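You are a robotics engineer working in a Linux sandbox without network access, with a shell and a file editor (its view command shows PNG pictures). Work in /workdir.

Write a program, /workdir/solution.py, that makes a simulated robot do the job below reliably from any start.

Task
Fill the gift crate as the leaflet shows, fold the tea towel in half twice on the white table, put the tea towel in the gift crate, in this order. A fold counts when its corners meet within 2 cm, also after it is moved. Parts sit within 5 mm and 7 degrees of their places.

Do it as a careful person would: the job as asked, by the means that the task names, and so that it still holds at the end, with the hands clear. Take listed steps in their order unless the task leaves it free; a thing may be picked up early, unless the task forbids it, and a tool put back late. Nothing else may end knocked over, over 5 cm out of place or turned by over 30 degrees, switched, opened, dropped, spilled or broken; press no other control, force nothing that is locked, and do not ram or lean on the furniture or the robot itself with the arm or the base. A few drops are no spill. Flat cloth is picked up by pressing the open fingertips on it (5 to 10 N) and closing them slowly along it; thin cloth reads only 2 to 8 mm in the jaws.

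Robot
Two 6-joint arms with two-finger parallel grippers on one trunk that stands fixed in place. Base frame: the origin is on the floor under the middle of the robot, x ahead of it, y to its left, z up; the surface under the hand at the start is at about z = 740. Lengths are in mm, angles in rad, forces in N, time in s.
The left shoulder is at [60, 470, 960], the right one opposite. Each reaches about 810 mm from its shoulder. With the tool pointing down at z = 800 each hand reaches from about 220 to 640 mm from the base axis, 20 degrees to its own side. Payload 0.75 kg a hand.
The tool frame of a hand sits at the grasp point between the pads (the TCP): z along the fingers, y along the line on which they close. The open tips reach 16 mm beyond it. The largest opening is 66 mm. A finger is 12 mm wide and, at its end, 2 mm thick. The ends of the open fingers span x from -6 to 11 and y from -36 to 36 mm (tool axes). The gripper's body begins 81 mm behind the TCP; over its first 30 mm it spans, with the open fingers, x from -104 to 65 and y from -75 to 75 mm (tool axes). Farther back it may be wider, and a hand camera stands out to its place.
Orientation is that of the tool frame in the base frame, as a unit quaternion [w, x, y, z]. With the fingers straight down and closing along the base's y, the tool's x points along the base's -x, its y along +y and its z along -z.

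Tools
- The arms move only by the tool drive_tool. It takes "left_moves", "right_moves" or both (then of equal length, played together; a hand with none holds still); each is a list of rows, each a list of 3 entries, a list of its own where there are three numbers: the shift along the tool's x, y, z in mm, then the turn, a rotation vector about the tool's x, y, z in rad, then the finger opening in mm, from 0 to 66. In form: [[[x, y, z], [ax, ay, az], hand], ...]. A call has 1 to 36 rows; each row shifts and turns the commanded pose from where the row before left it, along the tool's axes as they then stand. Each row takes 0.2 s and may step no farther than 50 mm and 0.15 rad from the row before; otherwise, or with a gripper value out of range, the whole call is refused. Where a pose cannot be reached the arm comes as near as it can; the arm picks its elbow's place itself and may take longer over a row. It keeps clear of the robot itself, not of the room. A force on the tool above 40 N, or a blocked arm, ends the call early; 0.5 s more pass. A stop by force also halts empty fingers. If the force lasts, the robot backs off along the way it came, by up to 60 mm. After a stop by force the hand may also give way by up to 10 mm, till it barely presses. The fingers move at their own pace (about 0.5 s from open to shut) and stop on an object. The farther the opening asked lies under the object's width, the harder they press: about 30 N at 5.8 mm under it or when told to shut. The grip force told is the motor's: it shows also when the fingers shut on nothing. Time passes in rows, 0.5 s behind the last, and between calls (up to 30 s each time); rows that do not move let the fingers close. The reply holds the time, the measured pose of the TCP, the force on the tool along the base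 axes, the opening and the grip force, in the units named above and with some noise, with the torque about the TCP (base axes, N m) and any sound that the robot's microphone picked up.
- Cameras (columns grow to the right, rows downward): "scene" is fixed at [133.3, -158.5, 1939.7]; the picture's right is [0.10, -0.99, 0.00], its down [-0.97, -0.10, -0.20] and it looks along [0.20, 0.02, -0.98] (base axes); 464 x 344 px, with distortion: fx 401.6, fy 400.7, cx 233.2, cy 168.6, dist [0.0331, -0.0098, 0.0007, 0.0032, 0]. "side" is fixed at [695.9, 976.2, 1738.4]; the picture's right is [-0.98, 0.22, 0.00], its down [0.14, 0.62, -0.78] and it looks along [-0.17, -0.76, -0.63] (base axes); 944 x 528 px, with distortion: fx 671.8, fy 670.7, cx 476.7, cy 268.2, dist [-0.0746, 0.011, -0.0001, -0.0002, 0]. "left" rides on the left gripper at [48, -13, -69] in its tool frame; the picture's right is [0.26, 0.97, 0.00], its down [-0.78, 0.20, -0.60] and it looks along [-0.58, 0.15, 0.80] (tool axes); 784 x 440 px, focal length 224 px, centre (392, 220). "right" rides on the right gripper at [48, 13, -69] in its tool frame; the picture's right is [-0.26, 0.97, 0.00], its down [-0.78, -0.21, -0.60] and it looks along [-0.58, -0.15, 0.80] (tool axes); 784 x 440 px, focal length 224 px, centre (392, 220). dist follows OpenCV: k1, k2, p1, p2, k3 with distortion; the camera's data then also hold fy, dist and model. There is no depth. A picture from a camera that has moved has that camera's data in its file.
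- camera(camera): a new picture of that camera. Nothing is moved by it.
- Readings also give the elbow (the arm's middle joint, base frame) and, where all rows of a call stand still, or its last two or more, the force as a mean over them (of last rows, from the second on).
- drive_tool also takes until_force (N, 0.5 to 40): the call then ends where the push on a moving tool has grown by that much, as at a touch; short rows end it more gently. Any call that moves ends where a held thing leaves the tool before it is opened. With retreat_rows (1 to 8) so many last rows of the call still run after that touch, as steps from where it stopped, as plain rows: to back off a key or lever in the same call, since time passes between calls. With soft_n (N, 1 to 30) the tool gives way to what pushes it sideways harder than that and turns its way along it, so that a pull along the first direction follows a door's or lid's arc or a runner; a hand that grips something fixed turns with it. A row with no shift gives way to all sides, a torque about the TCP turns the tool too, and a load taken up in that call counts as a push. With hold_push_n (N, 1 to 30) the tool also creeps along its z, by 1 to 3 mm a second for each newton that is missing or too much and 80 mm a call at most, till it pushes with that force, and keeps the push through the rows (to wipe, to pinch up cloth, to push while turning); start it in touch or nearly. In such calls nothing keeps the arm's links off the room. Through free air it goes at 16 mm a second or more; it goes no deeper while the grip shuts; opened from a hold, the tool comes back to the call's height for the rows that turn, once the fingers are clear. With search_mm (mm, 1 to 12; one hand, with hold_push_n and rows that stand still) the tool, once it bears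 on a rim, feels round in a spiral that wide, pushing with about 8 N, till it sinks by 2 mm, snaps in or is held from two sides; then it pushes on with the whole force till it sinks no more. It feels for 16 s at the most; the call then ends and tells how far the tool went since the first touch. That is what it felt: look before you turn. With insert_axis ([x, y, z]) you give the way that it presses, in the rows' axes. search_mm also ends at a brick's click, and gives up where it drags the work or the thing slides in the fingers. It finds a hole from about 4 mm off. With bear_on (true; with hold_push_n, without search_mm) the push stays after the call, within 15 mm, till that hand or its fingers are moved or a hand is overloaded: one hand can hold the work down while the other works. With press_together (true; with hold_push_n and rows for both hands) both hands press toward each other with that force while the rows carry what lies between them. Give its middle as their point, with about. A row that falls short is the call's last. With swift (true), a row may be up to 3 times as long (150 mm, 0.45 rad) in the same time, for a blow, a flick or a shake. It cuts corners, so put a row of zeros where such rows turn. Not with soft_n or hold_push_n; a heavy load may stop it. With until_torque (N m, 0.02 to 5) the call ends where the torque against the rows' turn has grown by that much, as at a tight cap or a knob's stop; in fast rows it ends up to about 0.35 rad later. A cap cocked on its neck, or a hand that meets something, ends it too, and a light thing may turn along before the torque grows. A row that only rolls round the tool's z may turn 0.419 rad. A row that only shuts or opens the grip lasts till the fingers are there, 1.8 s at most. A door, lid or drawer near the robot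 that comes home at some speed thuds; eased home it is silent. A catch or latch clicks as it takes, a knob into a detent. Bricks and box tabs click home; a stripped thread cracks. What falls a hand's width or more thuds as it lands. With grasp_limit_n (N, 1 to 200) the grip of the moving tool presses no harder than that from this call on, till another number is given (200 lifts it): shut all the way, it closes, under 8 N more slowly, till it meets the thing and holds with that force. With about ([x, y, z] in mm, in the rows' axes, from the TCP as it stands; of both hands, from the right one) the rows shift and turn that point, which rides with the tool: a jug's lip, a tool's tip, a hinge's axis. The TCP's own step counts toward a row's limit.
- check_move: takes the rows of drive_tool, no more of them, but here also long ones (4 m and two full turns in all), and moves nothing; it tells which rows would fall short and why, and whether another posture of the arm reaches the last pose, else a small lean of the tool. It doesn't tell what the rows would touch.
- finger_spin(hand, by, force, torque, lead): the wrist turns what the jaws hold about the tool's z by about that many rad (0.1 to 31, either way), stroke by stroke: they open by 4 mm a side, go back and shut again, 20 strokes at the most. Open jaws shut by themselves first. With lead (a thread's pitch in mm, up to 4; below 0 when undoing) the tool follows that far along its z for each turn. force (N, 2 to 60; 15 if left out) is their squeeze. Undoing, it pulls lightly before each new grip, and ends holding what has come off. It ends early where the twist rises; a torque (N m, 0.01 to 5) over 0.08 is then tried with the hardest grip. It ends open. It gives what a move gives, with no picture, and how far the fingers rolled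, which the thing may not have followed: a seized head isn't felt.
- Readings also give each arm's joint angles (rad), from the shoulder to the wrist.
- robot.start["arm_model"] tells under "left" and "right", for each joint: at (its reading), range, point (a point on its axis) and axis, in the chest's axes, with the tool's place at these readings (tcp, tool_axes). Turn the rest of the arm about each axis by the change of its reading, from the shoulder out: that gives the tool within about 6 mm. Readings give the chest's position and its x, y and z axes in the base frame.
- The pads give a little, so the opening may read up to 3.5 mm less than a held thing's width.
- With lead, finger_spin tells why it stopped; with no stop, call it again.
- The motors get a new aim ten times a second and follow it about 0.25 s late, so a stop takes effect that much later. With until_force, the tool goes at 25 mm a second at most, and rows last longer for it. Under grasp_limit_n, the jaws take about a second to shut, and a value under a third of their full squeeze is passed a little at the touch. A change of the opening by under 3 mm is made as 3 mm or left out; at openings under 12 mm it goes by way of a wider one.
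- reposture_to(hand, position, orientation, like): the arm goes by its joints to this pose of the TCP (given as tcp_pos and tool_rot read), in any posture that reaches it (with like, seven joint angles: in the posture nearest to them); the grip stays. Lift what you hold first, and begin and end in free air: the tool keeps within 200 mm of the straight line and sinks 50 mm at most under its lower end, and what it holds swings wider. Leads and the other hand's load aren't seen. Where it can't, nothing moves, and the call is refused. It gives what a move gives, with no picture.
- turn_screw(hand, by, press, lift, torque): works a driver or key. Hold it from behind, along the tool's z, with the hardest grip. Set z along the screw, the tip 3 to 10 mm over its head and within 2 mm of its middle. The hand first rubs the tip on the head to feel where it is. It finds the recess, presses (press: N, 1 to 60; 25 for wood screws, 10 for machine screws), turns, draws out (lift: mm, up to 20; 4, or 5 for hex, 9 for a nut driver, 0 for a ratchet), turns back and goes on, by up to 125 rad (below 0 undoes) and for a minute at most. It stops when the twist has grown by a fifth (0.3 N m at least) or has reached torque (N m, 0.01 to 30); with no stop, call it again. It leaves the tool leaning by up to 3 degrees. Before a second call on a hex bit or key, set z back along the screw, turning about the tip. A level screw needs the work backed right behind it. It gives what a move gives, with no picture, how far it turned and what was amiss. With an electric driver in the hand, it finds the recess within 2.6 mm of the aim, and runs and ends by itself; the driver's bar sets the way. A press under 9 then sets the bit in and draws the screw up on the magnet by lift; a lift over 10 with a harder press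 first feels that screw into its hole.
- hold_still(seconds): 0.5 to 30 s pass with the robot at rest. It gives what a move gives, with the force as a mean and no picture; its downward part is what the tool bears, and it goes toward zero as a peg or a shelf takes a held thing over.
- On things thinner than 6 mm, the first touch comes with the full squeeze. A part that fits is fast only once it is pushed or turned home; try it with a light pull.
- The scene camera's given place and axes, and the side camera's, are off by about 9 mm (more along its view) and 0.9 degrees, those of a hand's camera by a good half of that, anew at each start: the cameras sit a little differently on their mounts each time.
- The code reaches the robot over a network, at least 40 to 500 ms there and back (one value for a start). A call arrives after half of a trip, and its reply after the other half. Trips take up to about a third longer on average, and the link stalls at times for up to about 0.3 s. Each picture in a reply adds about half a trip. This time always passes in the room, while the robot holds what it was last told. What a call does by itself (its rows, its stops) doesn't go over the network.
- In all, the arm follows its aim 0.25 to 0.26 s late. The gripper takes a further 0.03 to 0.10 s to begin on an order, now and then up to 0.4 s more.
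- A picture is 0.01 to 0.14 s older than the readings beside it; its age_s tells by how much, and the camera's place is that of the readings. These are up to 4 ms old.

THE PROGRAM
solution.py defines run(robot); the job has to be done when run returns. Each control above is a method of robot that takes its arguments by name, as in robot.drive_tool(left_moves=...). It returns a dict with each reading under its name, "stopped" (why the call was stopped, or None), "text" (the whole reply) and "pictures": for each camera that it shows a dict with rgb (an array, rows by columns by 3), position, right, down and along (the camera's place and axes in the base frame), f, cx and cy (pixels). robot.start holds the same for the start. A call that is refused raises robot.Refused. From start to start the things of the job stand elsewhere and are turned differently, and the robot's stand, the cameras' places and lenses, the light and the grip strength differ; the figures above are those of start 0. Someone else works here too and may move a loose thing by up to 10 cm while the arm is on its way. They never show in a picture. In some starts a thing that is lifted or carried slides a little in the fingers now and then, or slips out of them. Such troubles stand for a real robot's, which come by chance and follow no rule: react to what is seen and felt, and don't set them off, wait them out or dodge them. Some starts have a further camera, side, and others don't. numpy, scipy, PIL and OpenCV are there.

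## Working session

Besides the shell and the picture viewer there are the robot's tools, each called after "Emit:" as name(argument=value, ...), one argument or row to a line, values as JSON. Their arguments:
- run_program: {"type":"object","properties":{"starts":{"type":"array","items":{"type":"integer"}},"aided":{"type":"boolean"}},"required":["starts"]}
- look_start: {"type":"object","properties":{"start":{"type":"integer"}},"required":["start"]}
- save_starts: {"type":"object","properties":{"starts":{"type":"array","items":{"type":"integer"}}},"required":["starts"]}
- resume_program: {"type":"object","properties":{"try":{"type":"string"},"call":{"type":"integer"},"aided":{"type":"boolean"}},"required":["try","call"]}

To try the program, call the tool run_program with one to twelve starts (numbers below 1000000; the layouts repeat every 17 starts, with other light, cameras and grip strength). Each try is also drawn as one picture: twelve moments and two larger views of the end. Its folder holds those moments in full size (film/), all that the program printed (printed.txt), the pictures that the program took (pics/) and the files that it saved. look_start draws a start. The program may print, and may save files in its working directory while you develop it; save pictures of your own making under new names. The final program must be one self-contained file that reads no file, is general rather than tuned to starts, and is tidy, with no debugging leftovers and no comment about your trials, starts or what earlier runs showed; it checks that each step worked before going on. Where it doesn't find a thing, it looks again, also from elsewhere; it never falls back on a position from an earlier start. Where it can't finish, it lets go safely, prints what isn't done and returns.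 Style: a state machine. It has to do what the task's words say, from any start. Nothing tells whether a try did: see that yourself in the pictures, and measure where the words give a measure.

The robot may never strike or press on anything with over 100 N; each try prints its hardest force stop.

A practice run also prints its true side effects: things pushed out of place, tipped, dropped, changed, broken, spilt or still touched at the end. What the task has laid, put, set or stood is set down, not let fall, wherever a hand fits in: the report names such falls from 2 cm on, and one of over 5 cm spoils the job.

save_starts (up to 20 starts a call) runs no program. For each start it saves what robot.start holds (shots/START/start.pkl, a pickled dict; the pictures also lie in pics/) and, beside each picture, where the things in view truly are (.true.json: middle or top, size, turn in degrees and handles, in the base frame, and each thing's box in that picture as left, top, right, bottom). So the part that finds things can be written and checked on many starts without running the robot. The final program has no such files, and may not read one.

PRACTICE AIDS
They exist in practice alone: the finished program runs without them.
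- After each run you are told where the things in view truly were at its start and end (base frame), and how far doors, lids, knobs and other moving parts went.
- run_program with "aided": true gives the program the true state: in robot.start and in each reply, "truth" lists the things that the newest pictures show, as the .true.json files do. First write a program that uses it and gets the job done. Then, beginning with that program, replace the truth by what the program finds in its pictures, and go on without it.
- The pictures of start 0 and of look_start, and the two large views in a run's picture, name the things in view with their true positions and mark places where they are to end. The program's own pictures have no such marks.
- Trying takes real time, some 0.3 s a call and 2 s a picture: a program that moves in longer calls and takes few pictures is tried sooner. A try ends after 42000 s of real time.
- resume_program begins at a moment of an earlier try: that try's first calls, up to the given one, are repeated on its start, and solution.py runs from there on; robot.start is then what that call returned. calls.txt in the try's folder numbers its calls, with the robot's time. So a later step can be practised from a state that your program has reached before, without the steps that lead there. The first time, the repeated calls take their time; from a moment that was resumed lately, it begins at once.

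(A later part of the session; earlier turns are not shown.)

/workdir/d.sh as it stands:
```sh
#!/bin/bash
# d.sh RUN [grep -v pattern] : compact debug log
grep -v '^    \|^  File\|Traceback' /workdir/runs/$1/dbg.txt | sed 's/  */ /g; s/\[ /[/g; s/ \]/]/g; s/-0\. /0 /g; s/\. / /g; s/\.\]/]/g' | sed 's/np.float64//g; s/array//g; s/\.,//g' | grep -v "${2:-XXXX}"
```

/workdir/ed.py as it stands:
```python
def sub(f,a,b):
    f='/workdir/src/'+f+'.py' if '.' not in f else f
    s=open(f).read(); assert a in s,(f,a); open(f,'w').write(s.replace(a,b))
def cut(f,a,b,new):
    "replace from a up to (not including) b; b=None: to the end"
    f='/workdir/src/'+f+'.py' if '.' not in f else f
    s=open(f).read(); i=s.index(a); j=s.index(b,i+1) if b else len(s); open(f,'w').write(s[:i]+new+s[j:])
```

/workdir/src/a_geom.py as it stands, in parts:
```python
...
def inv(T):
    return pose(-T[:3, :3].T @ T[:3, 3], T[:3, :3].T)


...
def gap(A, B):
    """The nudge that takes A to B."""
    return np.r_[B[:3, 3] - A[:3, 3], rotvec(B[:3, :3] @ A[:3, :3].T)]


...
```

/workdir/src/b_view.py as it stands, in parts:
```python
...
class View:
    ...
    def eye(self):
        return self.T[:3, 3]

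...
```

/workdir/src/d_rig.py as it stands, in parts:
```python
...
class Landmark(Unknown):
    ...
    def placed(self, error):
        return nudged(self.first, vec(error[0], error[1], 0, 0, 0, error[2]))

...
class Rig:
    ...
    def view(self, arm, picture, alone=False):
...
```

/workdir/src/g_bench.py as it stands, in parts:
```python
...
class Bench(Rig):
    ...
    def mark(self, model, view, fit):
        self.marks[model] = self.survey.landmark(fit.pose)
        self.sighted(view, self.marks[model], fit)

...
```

```bash
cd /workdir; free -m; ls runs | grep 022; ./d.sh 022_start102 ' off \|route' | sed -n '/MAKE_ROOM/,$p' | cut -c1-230
```

```text
               total        used        free      shared  buff/cache   available
Mem:            3984         320        3703          13         169        3664
Swap:              0           0           0
022_start102
022_start103
022_start104
022_start105
022_start106
022_start107
022_start108
022_start109
022_start110
022_start111
022_start113
022_start117
[257 469s] == MAKE_ROOM
[257 469s] site [257 30 740] 3.0 51.0
[257 469s] == LIFT_TOWEL
[261 474s] pinch ('left', ([268 -11 743]), -74, 14)
[265 488s] pressed (8.8, ([1 -3 2]), 11) [504 16 741] [425 45 741] [269 -33 741] [337 62 751]
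[267 490s] lifted [2.2] [505 16 741] [425 45 741] [255 -34 741] [333 59 746]
[268 493s] drew [2.2] [399 28 957] | [508 16 741] [425 45 741] [390 5 921] [409 103 789]
[268 493s] == TAKE_DIAGONAL
[269 496s] drew [2.2] [359 50 1327] | [362 48 896] [326 36 964] [350 9 1315] [315 53 1127]
[277 506s] lowest [376 22 925] 3.73 true [6 21 -24]
[280 509s] caught 1.6 [390 62 904] [359 61 970] [348 9 1321] [323 59 1131]
[281 513s] drew [2.2, 1.6] [358 245 1069] [359 -145 1070] | [350 -135 1040] [350 -90 894] [330 210 1050] [356 190 879]
[284 516s] stretch 437.74 [-1 0 1 1] [3.4 -2.2 0.4] [3.8 3.3 1.2] [344 -178 1046] [344 -67 896] [326 236 1051] [357 187 889]
[284 516s] == TAKE_EDGE
[285 518s] drew [2.2, 1.6] [256 323 1019] [255 -101 1021] | [245 -111 998] [226 -16 844] [227 289 999] [231 249 835]
[286 521s] drew [2.2, 1.6] [179 324 1014] [179 -101 1015] | [167 -111 991] [155 -13 836] [151 292 992] [177 255 830]
[287 523s] drew [2.2, 1.6] [178 324 928] [179 -101 930] | [160 -110 907] [171 -10 747] [148 294 906] [185 263 742]
[289 527s] drew [2.2, 1.6] [444 323 831] [445 -102 834] | [425 -113 810] [309 -8 748] [409 295 812] [300 252 741]
[290 527s] laid 188.37 93.84 -56.0
[291 530s] drew [2.2, 1.6] [444 205 784] [446 -102 833] | [432 -120 812] [296 -29 748] [429 185 750] [310 240 741]
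[294 534s] corner left True [298 -32] 25 5 true [-2 3 8]
[294 534s] pinch ('left', ([324 -19 743]), -20, 21)
[298 546s] pressed (4.4, ([3 -2 1]), 12) [430 -118 812] [306 -29 751] [418 171 743] [308 232 741]
[300 548s] lifted [2.0] [430 -118 812] [308 -29 779] [418 171 743] [308 232 741]
[301 554s] drew [2.0, 1.6] [356 133 1119] [354 -72 1118] | [347 -66 1086] [338 138 1125] [352 143 741] [331 -92 743]
[303 556s] stretch 223.07 [1 10 26] [4.8 -12.1 3.6] [3.1 13.8 3.3] [336 -78 1088] [329 148 1126] [355 149 741] [320 -87 741]
[303 556s] == SPREAD
[304 557s] drew [2.2, 1.6] [258 137 1149] [253 -77 1149] | [250 -69 1117] [240 145 1156] [227 167 768] [190 -90 774]
[305 560s] drew [2.2, 1.6] [180 137 1144] [177 -77 1144] | [173 -69 1112] [162 145 1151] [198 167 761] [179 -104 766]
[306 562s] drew [2.2, 1.6] [181 137 1060] [178 -75 1062] | [173 -67 1030] [163 145 1067] [201 166 677] [175 -105 683]
[308 569s] drew [2.2, 1.6] [548 136 883] [547 -75 885] | [550 -63 853] [530 141 891] [256 192 741] [243 -99 741]
[309 569s] laid 292.0 145.46 7.0
[309 569s] corner None True [262 191] -47 6 true [-6 1 1]
[309 569s] corner None True [248 -95] 41 9 true [-5 -4 1]
[310 572s] drew [2.2, 1.6] [463 134 762] [461 -76 764] | [469 -72 743] [446 139 772] [255 192 741] [243 -99 741]
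[311 574s] == TAKE_END
[313 576s] corner left True [258 191] -45 1 true [-3 1 1]
[315 578s] corner right True [246 -97] 41 9 true [-3 -2 1]
[315 578s] pinch ('left', ([278 169 742]), -92, 7) ('right', ([268 -77 742]), 88, 7)
[320 592s] pressed (4.8, ([-0 -4 1]), 24) (1.8, ([0 4 1]), 16) [451 -87 744] [431 145 757] [264 183 741] [255 -96 741]
[321 594s] STOP stopped in row 4 (left hand): the held thing left the tool; the commanded pose is now the measured one
[324 595s] lifted [0.0, 1.6] [453 -89 744] [429 144 756] [249 185 741] [256 -93 763]
[326 597s] corner left True [253 185] -45 1 true [-4 0 1]
[326 597s] pinch ('left', ([277 161 742]), -92, 7)
[330 605s] pressed (2.0, ([0 -4 1]), 22) [451 -86 744] [415 145 758] [259 177 741] [257 -91 766]
[332 607s] lifted [2.0] [447 -83 744] [413 147 758] [264 183 757] [257 -91 766]
[333 611s] drew [2.0, 1.4] [335 148 1134] [337 -87 1137] | [303 -116 767] [320 161 765] [323 165 1114] [325 -101 1116]
[333 611s] == SPREAD
[334 612s] drew [2.0, 1.6] [256 147 1155] [255 -87 1158] | [193 -111 787] [215 165 787] [242 165 1136] [241 -99 1137]
[335 615s] drew [2.0, 1.6] [180 148 1149] [179 -88 1152] | [176 -114 775] [181 168 780] [166 166 1130] [165 -100 1132]
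[336 617s] drew [2.0, 1.6] [180 146 1065] [179 -86 1067] | [160 -112 693] [180 167 695] [166 164 1046] [165 -98 1047]
[338 624s] drew [2.0, 1.4] [550 145 892] [551 -84 893] | [252 -100 741] [272 192 746] [540 159 870] [540 -99 871]
[339 624s] laid 292.0 145.46 1.0
[339 624s] corner None True [273 191] -48 5 true [-1 1 6]
[339 624s] corner None True [255 -100] 43 5 true [-3 0 1]
[339 624s] == FIRST_FOLD
[340 628s] drew [2.0, 1.4] [347 157 800] [346 -65 803] | [252 -100 741] [272 192 746] [335 176 782] [335 -82 784]
[341 628s] corner left False [271 187] -42 4 true [1 5 6]
[342 628s] corner right False [253 -90] 30 4 true [-1 -10 1]
[342 628s] meet (([295 160 742]), -95, 7) (([278 -75 743]), 87, 14) 5.96
[347 640s] pressed (32.0, ([5 -2 2]), 13) (33.2, ([3 0 1]), 7) [240 -97 742] [260 192 745] [273 183 745] [243 -87 746]
[351 643s] FOLDED [240 -100 741] [257 193 744] [266 184 745] [242 -92 745] [9, 12, 293, 277, 285, 285]
[359 655s] sides [211.87057495117188, 304.5564270019531]
[359 655s] == TURN_TOWEL
[361 658s] corner right True [243 -101] 39 3 true [-3 1 1]
[363 660s] corner right True [451 -114] 132 4 true [-209 22 5]
[363 660s] pinch ('left', ([271 -77 743]), -15, 21) ('right', ([427 -87 743]), 98, 28)
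[368 674s] pressed (6.6, ([4 1 2]), 17) (6.0, ([-3 5 1]), 22) [247 -94 747] [253 185 745] [249 168 742] [254 -81 753]
[371 676s] lifted [2.0, 1.8] [243 -100 742] [255 186 746] [249 166 742] [254 -82 773]
[372 678s] drew [2.0, 1.8] [300 -29 816] [422 -83 772] | [242 -101 742] [255 185 746] [248 165 743] [279 -36 816]
[373 678s] left behind 349
[373 678s] meet (([274 -77 743]), -26, 28) (([424 -86 743]), 98, 21) 3.29
[378 685s] pressed (42.2, ([2 -2 2]), 6) (43.2, ([5 0 1]), 8) [241 -114 742] [255 184 747] [246 161 742] [243 -100 746]
[382 688s] FOLDED [237 -111 741] [256 184 746] [246 162 742] [241 -104 748] [10, 24, 295, 266, 273, 288]
[385 695s] corner right True [243 -113] 43 1 true [-6 2 1]
[387 697s] corner right True [440 -124] 134 5 true [-199 20 8]
[387 697s] pinch ('left', ([276 -84 743]), -15, 28) ('right', ([411 -91 743]), 98, 28)
[392 717s] pressed (5.2, ([7 -0 1]), 17) (8.4, ([-4 7 1]), 25) [248 -86 750] [244 162 746] [234 141 742] [260 -87 752]
[395 720s] lifted [3.2, 2.8] [243 -84 765] [246 161 746] [235 140 742] [258 -80 764]
[396 722s] drew [3.2, 2.8] [305 -34 813] [404 -87 771] | [268 -30 806] [246 160 746] [236 139 743] [285 -34 808]
[397 722s] left behind 0
[398 726s] drew [3.2, 2.8] [278 -4 1068] [404 -12 1072] | [243 -8 1065] [306 12 817] [284 26 834] [258 -6 1062]
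[399 728s] drew [3.0, 2.8] [287 26 1068] [396 -42 1072] | [254 39 1062] [313 25 816] [294 51 838] [266 25 1063]
[400 729s] drew [3.0, 2.8] [311 47 1068] [372 -64 1072] | [289 74 1059] [329 38 815] [317 64 838] [292 55 1062]
[401 731s] drew [3.2, 2.8] [341 56 1067] [341 -72 1071] | [334 88 1058] [350 49 813] [351 78 837] [327 70 1060]
[401 731s] == SECOND_FOLD
[402 732s] drew [3.2, 2.8] [258 83 1069] [256 -44 1071] | [251 116 1060] [227 76 817] [229 102 842] [244 98 1063]
[403 735s] drew [3.0, 2.8] [179 84 1063] [179 -43 1067] | [172 117 1054] [182 77 807] [177 103 831] [166 100 1058]
[404 737s] drew [3.0, 2.8] [181 84 978] [179 -42 982] | [175 117 969] [182 78 722] [179 104 746] [168 100 973]
[406 742s] drew [3.0, 2.8] [483 84 859] [484 -42 861] | [475 115 852] [314 62 741] [339 94 747] [470 99 854]
[407 742s] laid 224.0 111.58 -62.0
[407 742s] corner None True [316 65] -25 18 true [-2 -3 1]
[407 742s] corner None True [346 -59] 63 3 true [-32 121 1]
[408 746s] drew [3.0, 2.8] [256 84 1069] [256 -44 1072] | [249 117 1061] [246 74 814] [235 101 840] [243 100 1064]
[409 749s] drew [3.0, 2.8] [180 84 1065] [180 -43 1068] | [173 117 1056] [181 77 809] [170 104 834] [167 101 1059]
[410 751s] drew [3.0, 2.8] [181 83 980] [179 -42 982] | [175 117 971] [181 79 723] [170 105 749] [169 100 974]
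[412 756s] drew [3.0, 2.8] [484 83 858] [484 -41 860] | [477 115 851] [313 60 741] [338 98 746] [471 98 853]
[413 756s] laid 224.0 111.58 -62.0
[413 756s] corner None True [342 92] -51 28 true [-4 6 6]
[413 756s] corner None True [348 -62] 69 3 true [-35 122 1]
[414 759s] drew [3.0, 2.8] [428 76 801] [427 -43 805] | [422 108 793] [314 61 741] [340 98 746] [416 91 796]
[415 759s] corner left False [337 100] -58 19 true [3 -2 6]
[416 759s] corner right False [381 -93] 97 0 true [-67 154 1]
[416 759s] meet (([374 63 744]), -99, 34) (([378 -29 744]), 14, 34) 0.0
[421 766s] pressed (52.8, ([-2 -4 3]), 10) (52.4, ([5 -1 2]), 8) [394 89 751] [330 69 741] [362 98 748] [374 78 753]
[425 769s] FOLDED [396 92 745] [330 72 741] [359 103 746] [367 84 759] [33, 42, 69, 24, 38, 42]
[433 782s] sides [168.8555145263672, 212.6724395751953]
[433 782s] == STOW
[435 785s] pinch ('right', ([486 -1 744]), 81, 41)
[439 794s] pressed (6.2, ([-13 0 2]), 0) [396 94 746] [332 72 741] [362 105 744] [371 79 754]
[441 796s] lifted [2.8] [395 95 749] [331 73 741] [364 107 743] [370 80 748]
[442 799s] drew [2.8] [417 -2 977] | [439 50 847] [424 39 813] [457 32 821] [417 64 847]
[446 809s] drew [2.8] [603 -481 976] | [605 -444 831] [601 -472 802] [612 -442 812] [585 -442 829]
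[447 814s] drew [2.8] [424 -479 773] | [552 -458 752] [556 -485 776] [558 -448 784] [551 -456 750]
[451 819s] STOWED [23 -112 11] [-4 -116 36] [34 -118 41] [25 -112 10] [2, 38, 37, 32, 32, 39]
[451 819s] == INSPECT
[453 822s] inspect 2460 [-120.26 -127.68 20] [96.08 43.6 20] [([-1 0 0 0 0]), ([0.8, 1 , -0.5, 22 , 0]), ([0.2, 2 , -0.5, 85 , 0]), ([0.8, 0 , -0.5, 53 , 0]), ([1.8, 0 , -0.5, 69 , 0]), ([1 , 0.5, 0.1, 0 , 0]), ([1 , 0.5, 0.5, -48
[453 822s] == RETURN_BLOCK
```

View /workdir/runs/022_start102/film.png

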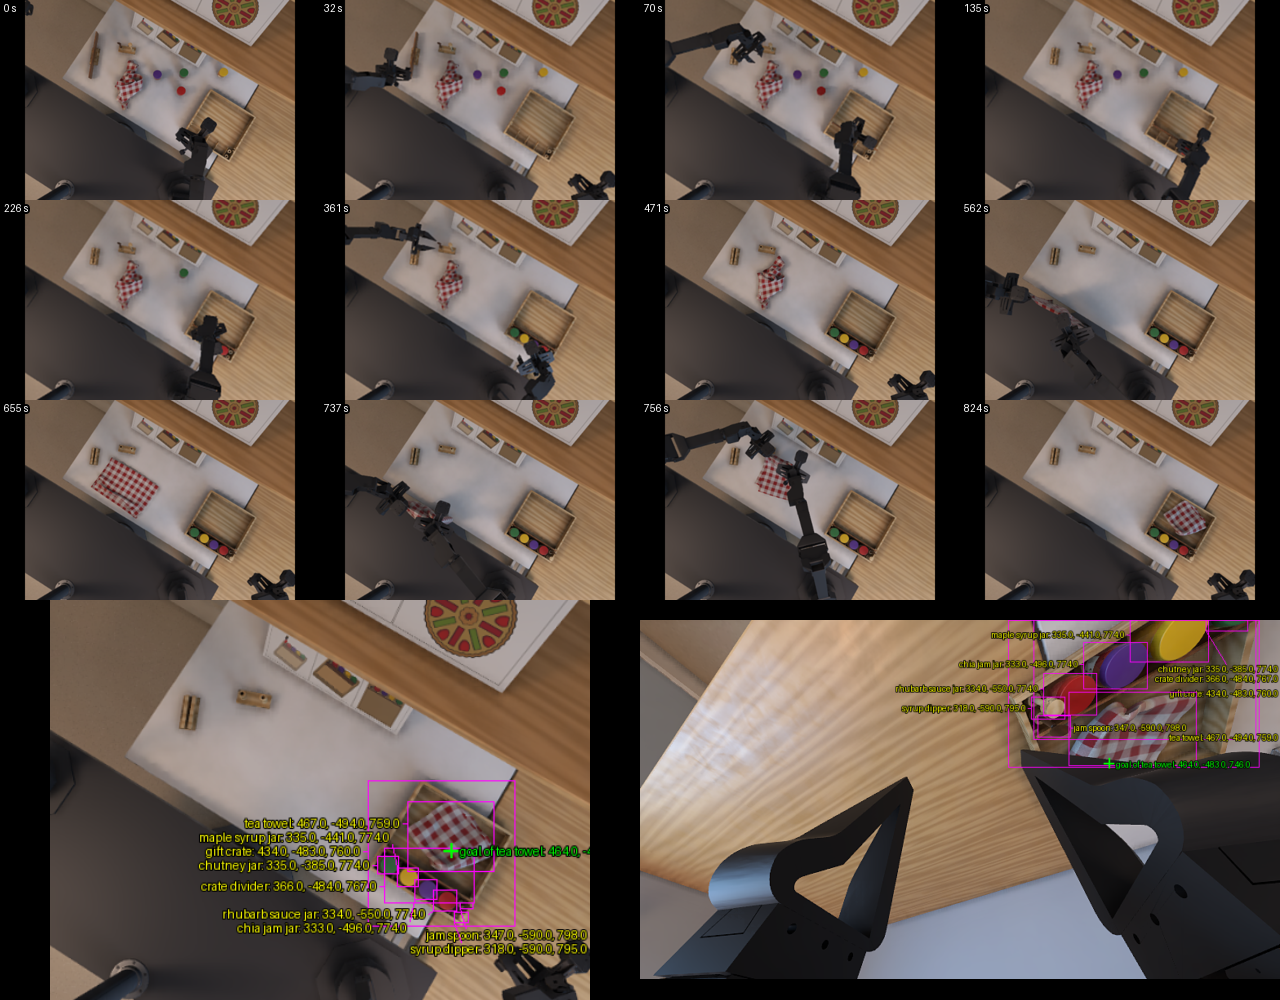

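```bash
cd /workdir && ./d.sh 022_start110 ' off \|route\|drew' | sed -n '/MAKE_ROOM/,$p' | cut -c1-200
```

```text
[305 456s] == MAKE_ROOM
[305 456s] site [257 40 740] 57.0 48.0
[305 456s] == LIFT_TOWEL
[309 461s] pinch ('left', ([307 59 743]), 0, 21)
[312 474s] pressed (6.7, ([-1 -4 0]), 10) [527 140 741] [464 181 741] [303 48 740] [389 118 770]
[314 475s] lifted [3.2] [527 140 741] [464 181 741] [292 58 752] [389 117 767]
[315 477s] == TAKE_DIAGONAL
[324 489s] lowest [395 5 934] 3.2 true [13 20 -23]
[328 493s] caught 0.0 [409 40 913] [374 56 986] [347 44 1309] [381 104 1162]
[337 502s] lowest [388 -1 942] 8.25 true [20 27 -29]
[340 505s] caught 0.0 [409 35 914] [373 57 987] [347 44 1311] [385 103 1163]
[349 513s] lowest [392 -1 947] 15.57 true [16 29 -33]
[357 521s] lowest [387 -1 944] 8.13 true [20 28 -30]
[360 524s] caught 0.0 [409 36 915] [372 57 988] [346 45 1312] [386 103 1164]
[361 525s] TROUBLE TAKE_DIAGONAL the fingers do not catch it
[364 525s] == RESCUE_TOWEL
[368 538s] == LIFT_TOWEL
[372 544s] pinch ('right', ([290 -10 743]), 57, 14)
[376 556s] pressed (6.7, ([8 -2 2]), 10) [452 2 741] [458 3 741] [268 12 751] [429 53 747]
[378 558s] lifted [2.6] [452 2 741] [458 3 741] [255 8 758] [429 53 747]
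[379 560s] == TAKE_DIAGONAL
[388 571s] lowest [335 78 963] 3.83 true [10 -8 -26]
[391 574s] caught 1.7 [340 56 931] [408 25 1059] [332 63 1297] [431 55 1217]
[396 580s] stretch 434.1 [0 1 1 2 3] [3.7 -2.4 0.4] [3.6 3.1 1] [348 270 1041] [351 106 922] [323 -158 1082] [381 -26 992]
[399 586s] == TAKE_DIAGONAL
[408 596s] lowest [332 7 909] 3.62 true [-5 -4 -17]
[411 598s] caught 2.0 [350 36 1304] [338 45 1133] [332 9 890] [336 78 968]
[414 604s] stretch 439.07 [0 2 0] [2.9 -1.9 1.8] [3.5 2.6 1] [347 265 1044] [351 145 891] [360 -184 1063] [354 -41 845]
[414 604s] == TAKE_EDGE
[420 614s] laid 188.37 93.84 -8.0
[424 620s] corner left True [250 26] 16 9 true [-2 5 1]
[424 620s] pinch ('left', ([279 34 743]), -119, 21)
[427 630s] pressed (8.1, ([1 -2 1]), 13) [425 183 749] [303 210 741] [445 -101 831] [253 34 741]
[429 632s] lifted [2.0] [423 182 749] [302 211 741] [445 -101 831] [261 37 752]
[433 639s] stretch 255.89 [1 2 3 14] [5.2 -7.2 2.1] [2.1 7.8 1.9] [344 196 759] [345 -88 771] [341 -99 1116] [334 163 1102]
[433 639s] == SPREAD
[439 651s] laid 292.0 145.46 -8.0
[439 651s] corner None True [263 177] -42 6 true [-4 4 1]
[439 651s] corner None True [288 -109] 49 7 true [1 -2 1]
[441 656s] == TAKE_END
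[443 657s] corner left True [259 179] -39 2 true [0 2 1]
[445 659s] corner right True [286 -115] 51 3 true [3 4 1]
[445 659s] pinch ('left', ([282 160 742]), -85, 7) ('right', ([305 -92 743]), 95, 14)
[450 668s] STOP stopped in row 9 (right hand): the held thing left the tool; the commanded pose is now the measured one
[451 674s] pressed (8.7, ([-0 -6 1]), 14) (4.6, ([-0 0 -0]), 2) [275 176 746] [290 -104 741] [443 -92 743] [416 158 742]
[454 676s] lifted [2.0, 2.3] [276 176 780] [304 -108 775] [440 -92 743] [414 157 742]
[455 680s] == SPREAD
[461 692s] laid 292.0 145.46 1.0
[461 692s] corner None True [251 147] -38 7 true [-9 4 1]
[461 692s] corner None True [278 -140] 56 9 true [-10 0 5]
[461 692s] == FIRST_FOLD
[463 696s] corner left False [243 139] -26 4 true [0 12 1]
[464 696s] corner right True [266 -142] 50 3 true [2 2 5]
[464 696s] meet (([273 127 742]), -87, 7) (([286 -120 742]), 93, 7) 0.0
[469 702s] pressed (31.9, ([6 -2 2]), 11) (32.8, ([-1 2 0]), 12) [259 145 749] [284 -134 743] [271 -138 745] [237 148 742]
[473 704s] FOLDED [255 150 747] [280 -136 743] [269 -140 746] [237 149 741] [19, 12, 287, 290, 290, 288]
[481 714s] sides [205.67152404785156, 301.47576904296875]
[481 714s] == TURN_TOWEL
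[483 716s] corner right True [267 -144] 53 6 true [2 4 6]
[485 718s] corner right True [466 -127] 138 2 true [-186 -9 3]
[485 718s] pinch ('left', ([291 -116 744]), -20, 34) ('right', ([438 -103 743]), 93, 21)
[490 731s] pressed (7.5, ([6 3 1]), 18) (7.5, ([-3 6 -0]), 20) [248 140 746] [289 -118 741] [282 -117 741] [235 143 741]
[493 733s] lifted [2.3, 2.0] [248 138 746] [301 -114 753] [272 -140 748] [237 142 741]
[495 734s] left behind 0
[499 742s] == SECOND_FOLD
[505 753s] laid 224.0 111.58 25.0
[507 754s] laid 224.0 136.58 4.0
[507 754s] corner None True [357 97] -34 6 true [-5 0 3]
[507 754s] corner None True [253 -99] 18 13 true [-11 6 1]
[513 767s] laid 224.0 111.58 22.0
[515 768s] laid 224.0 133.58 4.0
[515 768s] corner None True [338 96] -34 6 true [-2 3 3]
[515 768s] corner None True [250 -83] 12 15 true [-11 9 1]
[517 770s] corner left True [337 100] -37 1 true [-1 -1 4]
[518 770s] meet (([346 59 744]), -140, 34) (([288 -65 743]), -27, 21) 6.83
[523 777s] pressed (42.6, ([-2 -2 0]), 6) (42.3, ([2 0 1]), 12) [342 83 747] [345 58 741] [331 -67 750] [242 -57 741]
[527 780s] FOLDED [347 93 746] [346 66 741] [331 -69 748] [239 -56 741] [184, 136, 27, 93, 162, 162]
[535 791s] sides [204.0, 237.0]
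[535 791s] TROUBLE SECOND_FOLD the fold is not even
```

```bash
cd /workdir && cat show.py; ls runs/022_start102/im | sed -n '/^338/,$p' | tr '\n' ' '; ls runs/022_start108 runs/022_start109 runs/022_start113; tail -n2 runs/022_start1{08,09,13}/dbg.txt
```

```text
"show.py run ncols scale pat1 pat2 ... : grid of logged pictures"
import sys;from lib0 import *
run,nc,k=sys.argv[1],int(sys.argv[2]),float(sys.argv[3]);ims=[]
for p in sys.argv[4:]:
    if '_start' in p: run=p;continue
    fs=sorted(glob.glob(f'runs/{run}/im/*.png'))
    a,_,c=p.partition(':');lo,_,hi=a.partition('-');hi=hi or lo
    for f in fs:
        n=f.split('/')[-1]
        if int(lo)<=int(n.split('_')[0])<=int(hi) and c in n:
            im=rd(f);im=np.clip(im*min(2,200/np.percentile(im,90)),0,255).astype(np.uint8);im=up(im,k*440/im.shape[0]);cv2.putText(im,n[:-4],(3,15),0,.5,(255,255,0),1);ims.append(im)
save('tmp/a.png',grid(ims,nc))
runs/022_start108:
cp.pkl
dbg.txt
im
log.pkl
pics
printed.txt
solution.py

runs/022_start109:
cp.pkl
dbg.txt
im
log.pkl
pics
printed.txt
solution.py

runs/022_start113:
cp.pkl
dbg.txt
im
log.pkl
pics
printed.txt
solution.py
==> runs/022_start108/dbg.txt <==
[143 185s]   sink 0 0 [-0.3 -0.4  0.1 -0.2  0.  -0.2] [-4.8  0.3  3.5]
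[145 188s] == CHECK_PART

==> runs/022_start109/dbg.txt <==
[198 252s] == FIND_PART
[200 265s]   search right None None

==> runs/022_start113/dbg.txt <==
[177 372s] == NEXT_PART
[177 372s] == PICK
```

```bash
cd /workdir && dmesg 2>/dev/null | grep -i -m5 'oom\|killed'; python3 - <<'E'
from ed import sub
sub('d_rig','''
        def residual(camera_error, mark_error):
            return scaled @ gap(np.eye(4), before @ inv(view.placed(camera_error)) @ mark.placed(mark_error) @ after)''','''        placed = view.placed

        def residual(camera_error, mark_error):
            return scaled @ gap(np.eye(4), before @ inv(placed(camera_error)) @ mark.placed(mark_error) @ after)''')
E
python3 show.py 022_start102 4 0.62 338-400; ls runs/022_start102/im | awk -F_ '$1>=338' | tr '\n' ' '
```

```text
339_scene.png 341_left.png 342_right.png 345_left.png 346_right.png 350_left.png 351_right.png 353_right.png 356_left.png 359_scene.png 361_right.png 363_right.png 370_left.png 371_right.png 373_scene.png 376_left.png 377_right.png 381_left.png 382_right.png 385_right.png 387_right.png 394_left.png 395_right.png 397_scene.png 405_scene.png 407_scene.png 411_scene.png 413_scene.png 415_left.png 416_right.png 419_left.png 420_right.png 424_left.png 425_right.png 427_right.png 430_left.png 433_scene.png 435_right.png 441_right.png 443_right.png 445_left.png 448_right.png 451_right.png 453_scene.png 
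```

View /workdir/tmp/a.png

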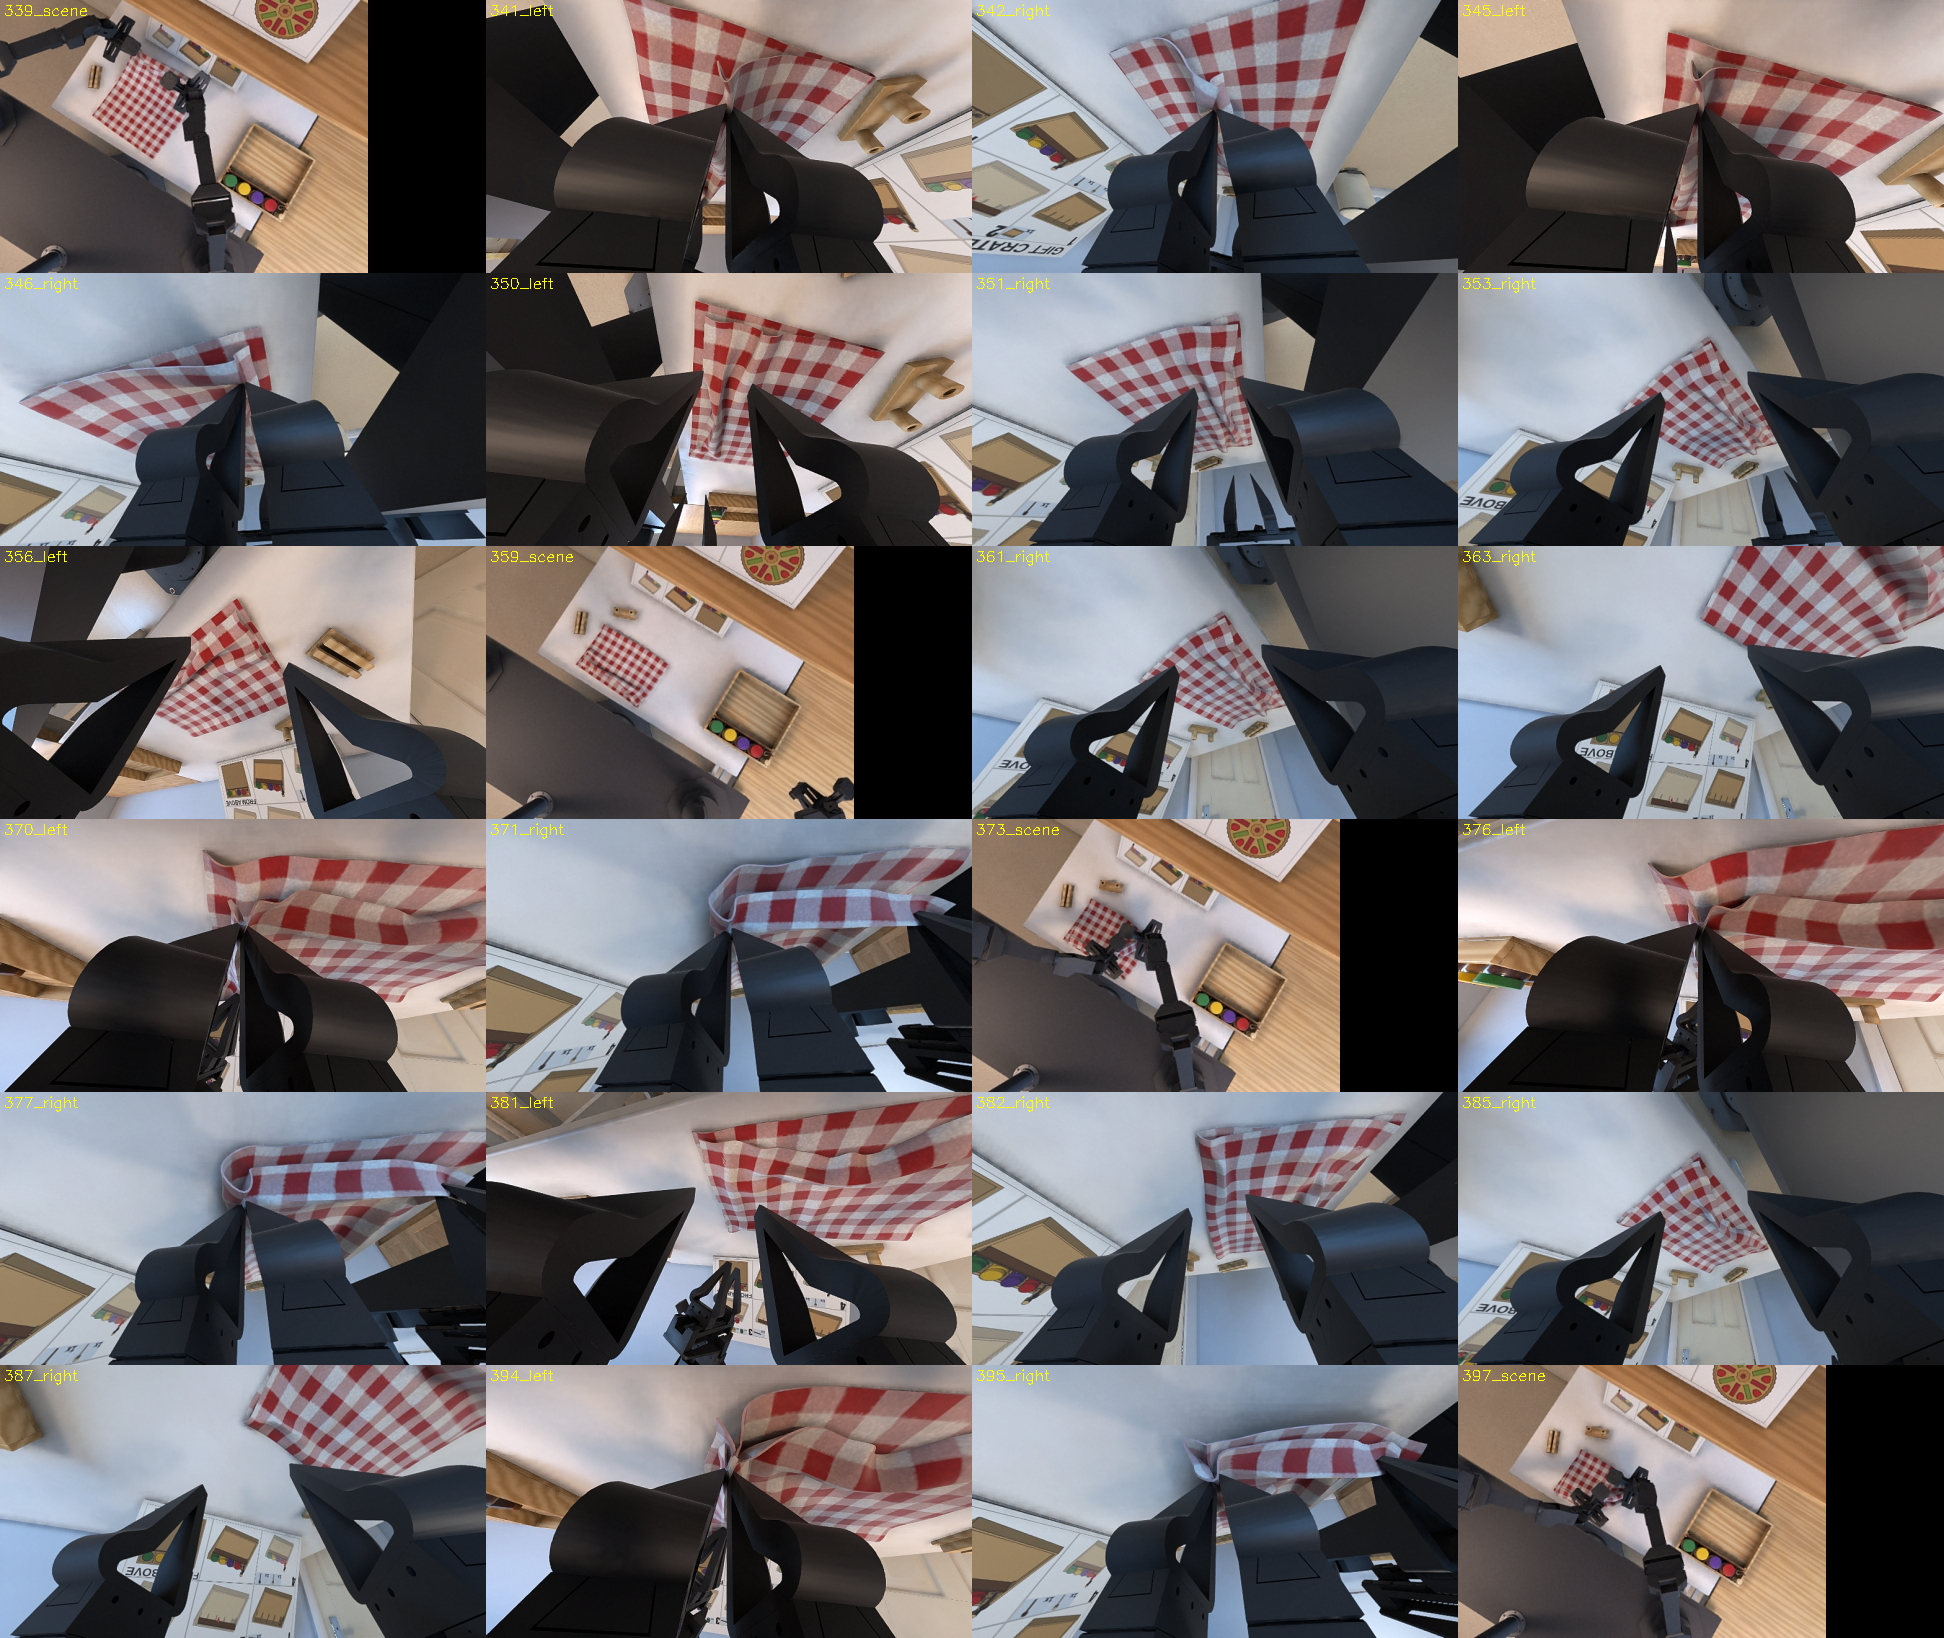

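```bash
cd /workdir && ./d.sh 022_start111 ' off \|route\|drew' | sed -n '/MAKE_ROOM/,$p' | cut -c1-170; python3 show.py 022_start102 4 0.55 407 415-416 424-425 433-451 022_start110 492-507
```

```text
[273 528s] == MAKE_ROOM
[273 528s] site [257 70 740] 119.47 60.0
[273 528s] == LIFT_TOWEL
[277 533s] pinch ('left', ([265 22 743]), -131, 21)
[281 543s] pressed (8.4, ([3 -4 1]), 9) [502 65 741] [397 92 741] [272 -23 741] [311 87 755]
[283 545s] lifted [3.0] [502 65 741] [397 92 741] [251 -19 752] [308 91 758]
[284 548s] == TAKE_DIAGONAL
[293 562s] lowest [322 35 906] 5.47 true [-16 7 -18]
[296 566s] caught 1.6 [320 44 888] [385 20 965] [394 30 1352] [350 -17 1132]
[299 572s] stretch 433.95 [0 2 5] [1.6 -3.7 0] [3.2 4.3 0.9] [357 -174 1063] [362 -36 885] [394 244 1078] [292 170 906]
[299 572s] == TAKE_EDGE
[305 584s] laid 188.37 93.84 -54.64
[309 590s] corner left True [300 41] 19 4 true [0 5 3]
[309 590s] pinch ('left', ([328 50 743]), -116, 21)
[313 600s] pressed (8.4, ([2 -3 -0]), 14) [444 -70 836] [304 50 744] [485 232 756] [289 241 741]
[315 602s] lifted [1.9] [444 -70 836] [316 63 749] [485 228 756] [289 241 741]
[318 609s] stretch 242.74 [-6 -1 6] [4.4 -5.3 2.1] [2.9 7 2.4] [345 -56 1118] [338 195 1096] [354 198 757] [456 33 811]
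[318 609s] == SPREAD
[324 623s] laid 292.0 145.46 -23.0
[324 623s] corner None True [276 193] -41 8 true [-10 2 1]
[324 623s] corner None True [336 -85] 58 12 true [3 -5 1]
[326 628s] == TAKE_END
[328 630s] corner left True [269 192] -37 1 true [-3 3 1]
[330 632s] corner right True [339 -92] 64 7 true [0 2 1]
[330 632s] pinch ('left', ([294 176 742]), -76, 7) ('right', ([354 -66 743]), 104, 21)
[335 648s] pressed (3.5, ([-0 -5 -0]), 18) (3.2, ([0 3 0]), 14) [462 -39 743] [431 182 742] [283 193 746] [341 -85 741]
[336 650s] STOP stopped in row 4 (right hand): the held thing left the tool; the commanded pose is now the measured one
[339 651s] lifted [2.7, 0.0] [455 -35 743] [424 184 742] [288 195 779] [328 -78 741]
[341 654s] corner right True [329 -79] 58 7 true [-1 1 1]
[341 654s] pinch ('right', ([347 -51 743]), 104, 21)
[345 664s] pressed (1.9, ([-2 3 1]), 12) [439 -34 743] [423 184 742] [289 192 781] [335 -70 748]
[347 665s] lifted [1.9] [437 -35 750] [423 184 742] [290 192 782] [337 -74 773]
[348 669s] == SPREAD
[354 682s] laid 292.0 145.46 -11.0
[354 682s] corner None True [269 201] -44 4 true [-3 3 1]
[354 682s] corner None True [271 -83] 45 6 true [1 0 9]
[354 682s] == FIRST_FOLD
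[356 687s] corner left False [263 173] -17 5 true [3 31 1]
[357 687s] corner right False [272 -84] 45 1 true [0 1 9]
[357 687s] meet (([290 174 742]), -90, 7) (([295 -52 743]), 92, 14) 6.8
[362 695s] pressed (31.9, ([6 -2 1]), 13) (32.1, ([6 3 1]), 13) [261 -82 747] [259 203 743] [282 192 742] [274 -75 744]
[366 698s] FOLDED [258 -84 746] [256 205 743] [267 200 748] [268 -79 746] [11, 13, 289, 279, 284, 284]
[374 711s] sides [207.0, 303.0]
[374 711s] == TURN_TOWEL
[376 714s] corner right True [259 -86] 47 4 true [-1 2 6]
[378 717s] corner right True [459 -89] 133 5 true [-191 10 6]
[378 717s] pinch ('left', ([286 -60 744]), -11, 34) ('right', ([433 -63 743]), 90, 21)
[383 729s] STOP left hand out of reach, approached as far as the arm can: row 7 (row 7: the arm would meet the robot's body; short by 4.0 mm and 0.0 rad)
[386 733s] pressed (2.2, ([8 3 1]), 2) (3.5, ([-1 7 2]), 3) [271 -78 752] [259 204 743] [255 192 746] [283 -74 743]
[389 735s] lifted [2.2, 3.5] [272 -91 751] [260 201 743] [255 189 745] [281 -72 761]
[391 737s] left behind 208
[391 737s] meet (([289 -60 744]), -11, 34) (([430 -63 743]), 90, 21) 3.02
[396 745s] pressed (42.1, ([1 -3 0]), 5) (42.1, ([5 -1 1]), 8) [270 -100 753] [260 195 743] [256 184 746] [271 -90 747]
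[400 748s] FOLDED [263 -98 749] [260 195 743] [256 184 746] [263 -89 746] [9, 12, 293, 273, 282, 284]
[403 756s] corner right True [265 -99] 47 5 true [-2 1 9]
[405 758s] corner right True [457 -92] 135 12 true [-194 3 6]
[405 758s] pinch ('left', ([294 -67 744]), -11, 34) ('right', ([425 -62 743]), 90, 21)
[410 776s] STOP stopped in row 18 (right hand): the held thing left the tool; the commanded pose is now the measured one
[411 782s] pressed (8.4, ([12 3 0]), 12) (6.5, ([-4 8 1]), 13) [289 -80 755] [245 172 743] [242 160 745] [276 -73 750]
[414 785s] lifted [7.6, 3.5] [298 -111 746] [246 168 743] [243 155 744] [276 -70 776]
[416 788s] left behind 0
[420 797s] == SECOND_FOLD
[426 809s] laid 224.0 111.58 -44.0
[426 809s] corner None True [314 65] -41 28 true [-2 7 8]
[426 809s] corner None True [360 -139] 62 3 true [33 114 3]
[432 823s] laid 224.0 111.58 -50.0
[432 823s] corner None True [317 73] -44 23 true [-1 8 7]
[432 823s] corner None True [358 -127] 61 4 true [45 86 5]
[434 826s] corner left False [302 45] -12 3 true [6 8 10]
[435 826s] corner right False [348 -127] 37 1 true [57 85 15]
[435 826s] meet (([355 40 744]), -103, 34) (([380 -82 742]), 10, 7) 8.79
[440 834s] pressed (52.4, ([2 0 1]), 5) (52.1, ([-2 7 3]), 10) [396 -32 747] [292 50 745] [317 84 743] [358 76 743]
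[444 837s] FOLDED [396 -31 747] [293 48 748] [317 83 745] [347 75 743] [116, 42, 129, 31, 138, 60]
[452 849s] sides [169.729736328125, 209.72035217285156]
[452 849s] == STOW
[454 853s] pinch ('right', ([462 -2 744]), 90, 34)
[458 861s] pressed (2.4, ([-11 -3 1]), 0) [392 -34 748] [293 48 748] [318 82 745] [345 75 743]
[460 863s] lifted [2.4] [391 -34 747] [292 47 748] [317 82 745] [345 74 743]
[470 885s] STOWED [174 -83 5] [126 -136 1] [52 -129 60] [64 -92 28] [112, 94, 71, 50, 140, 80]
[470 885s] == INSPECT
[472 888s] inspect 2857 [-50.6 -175.92 20] [157.23 18.68 20] [([1.3, 0.3, 0 , 0 , 0]), ([0.2, -1 , -0.5, -34 , 0]), ([1.3, 0.2, -0.5, -90 , 0]), ([1.3, 1.6, -0.5, -49 , 0
[472 888s] == RETURN_BLOCK
```

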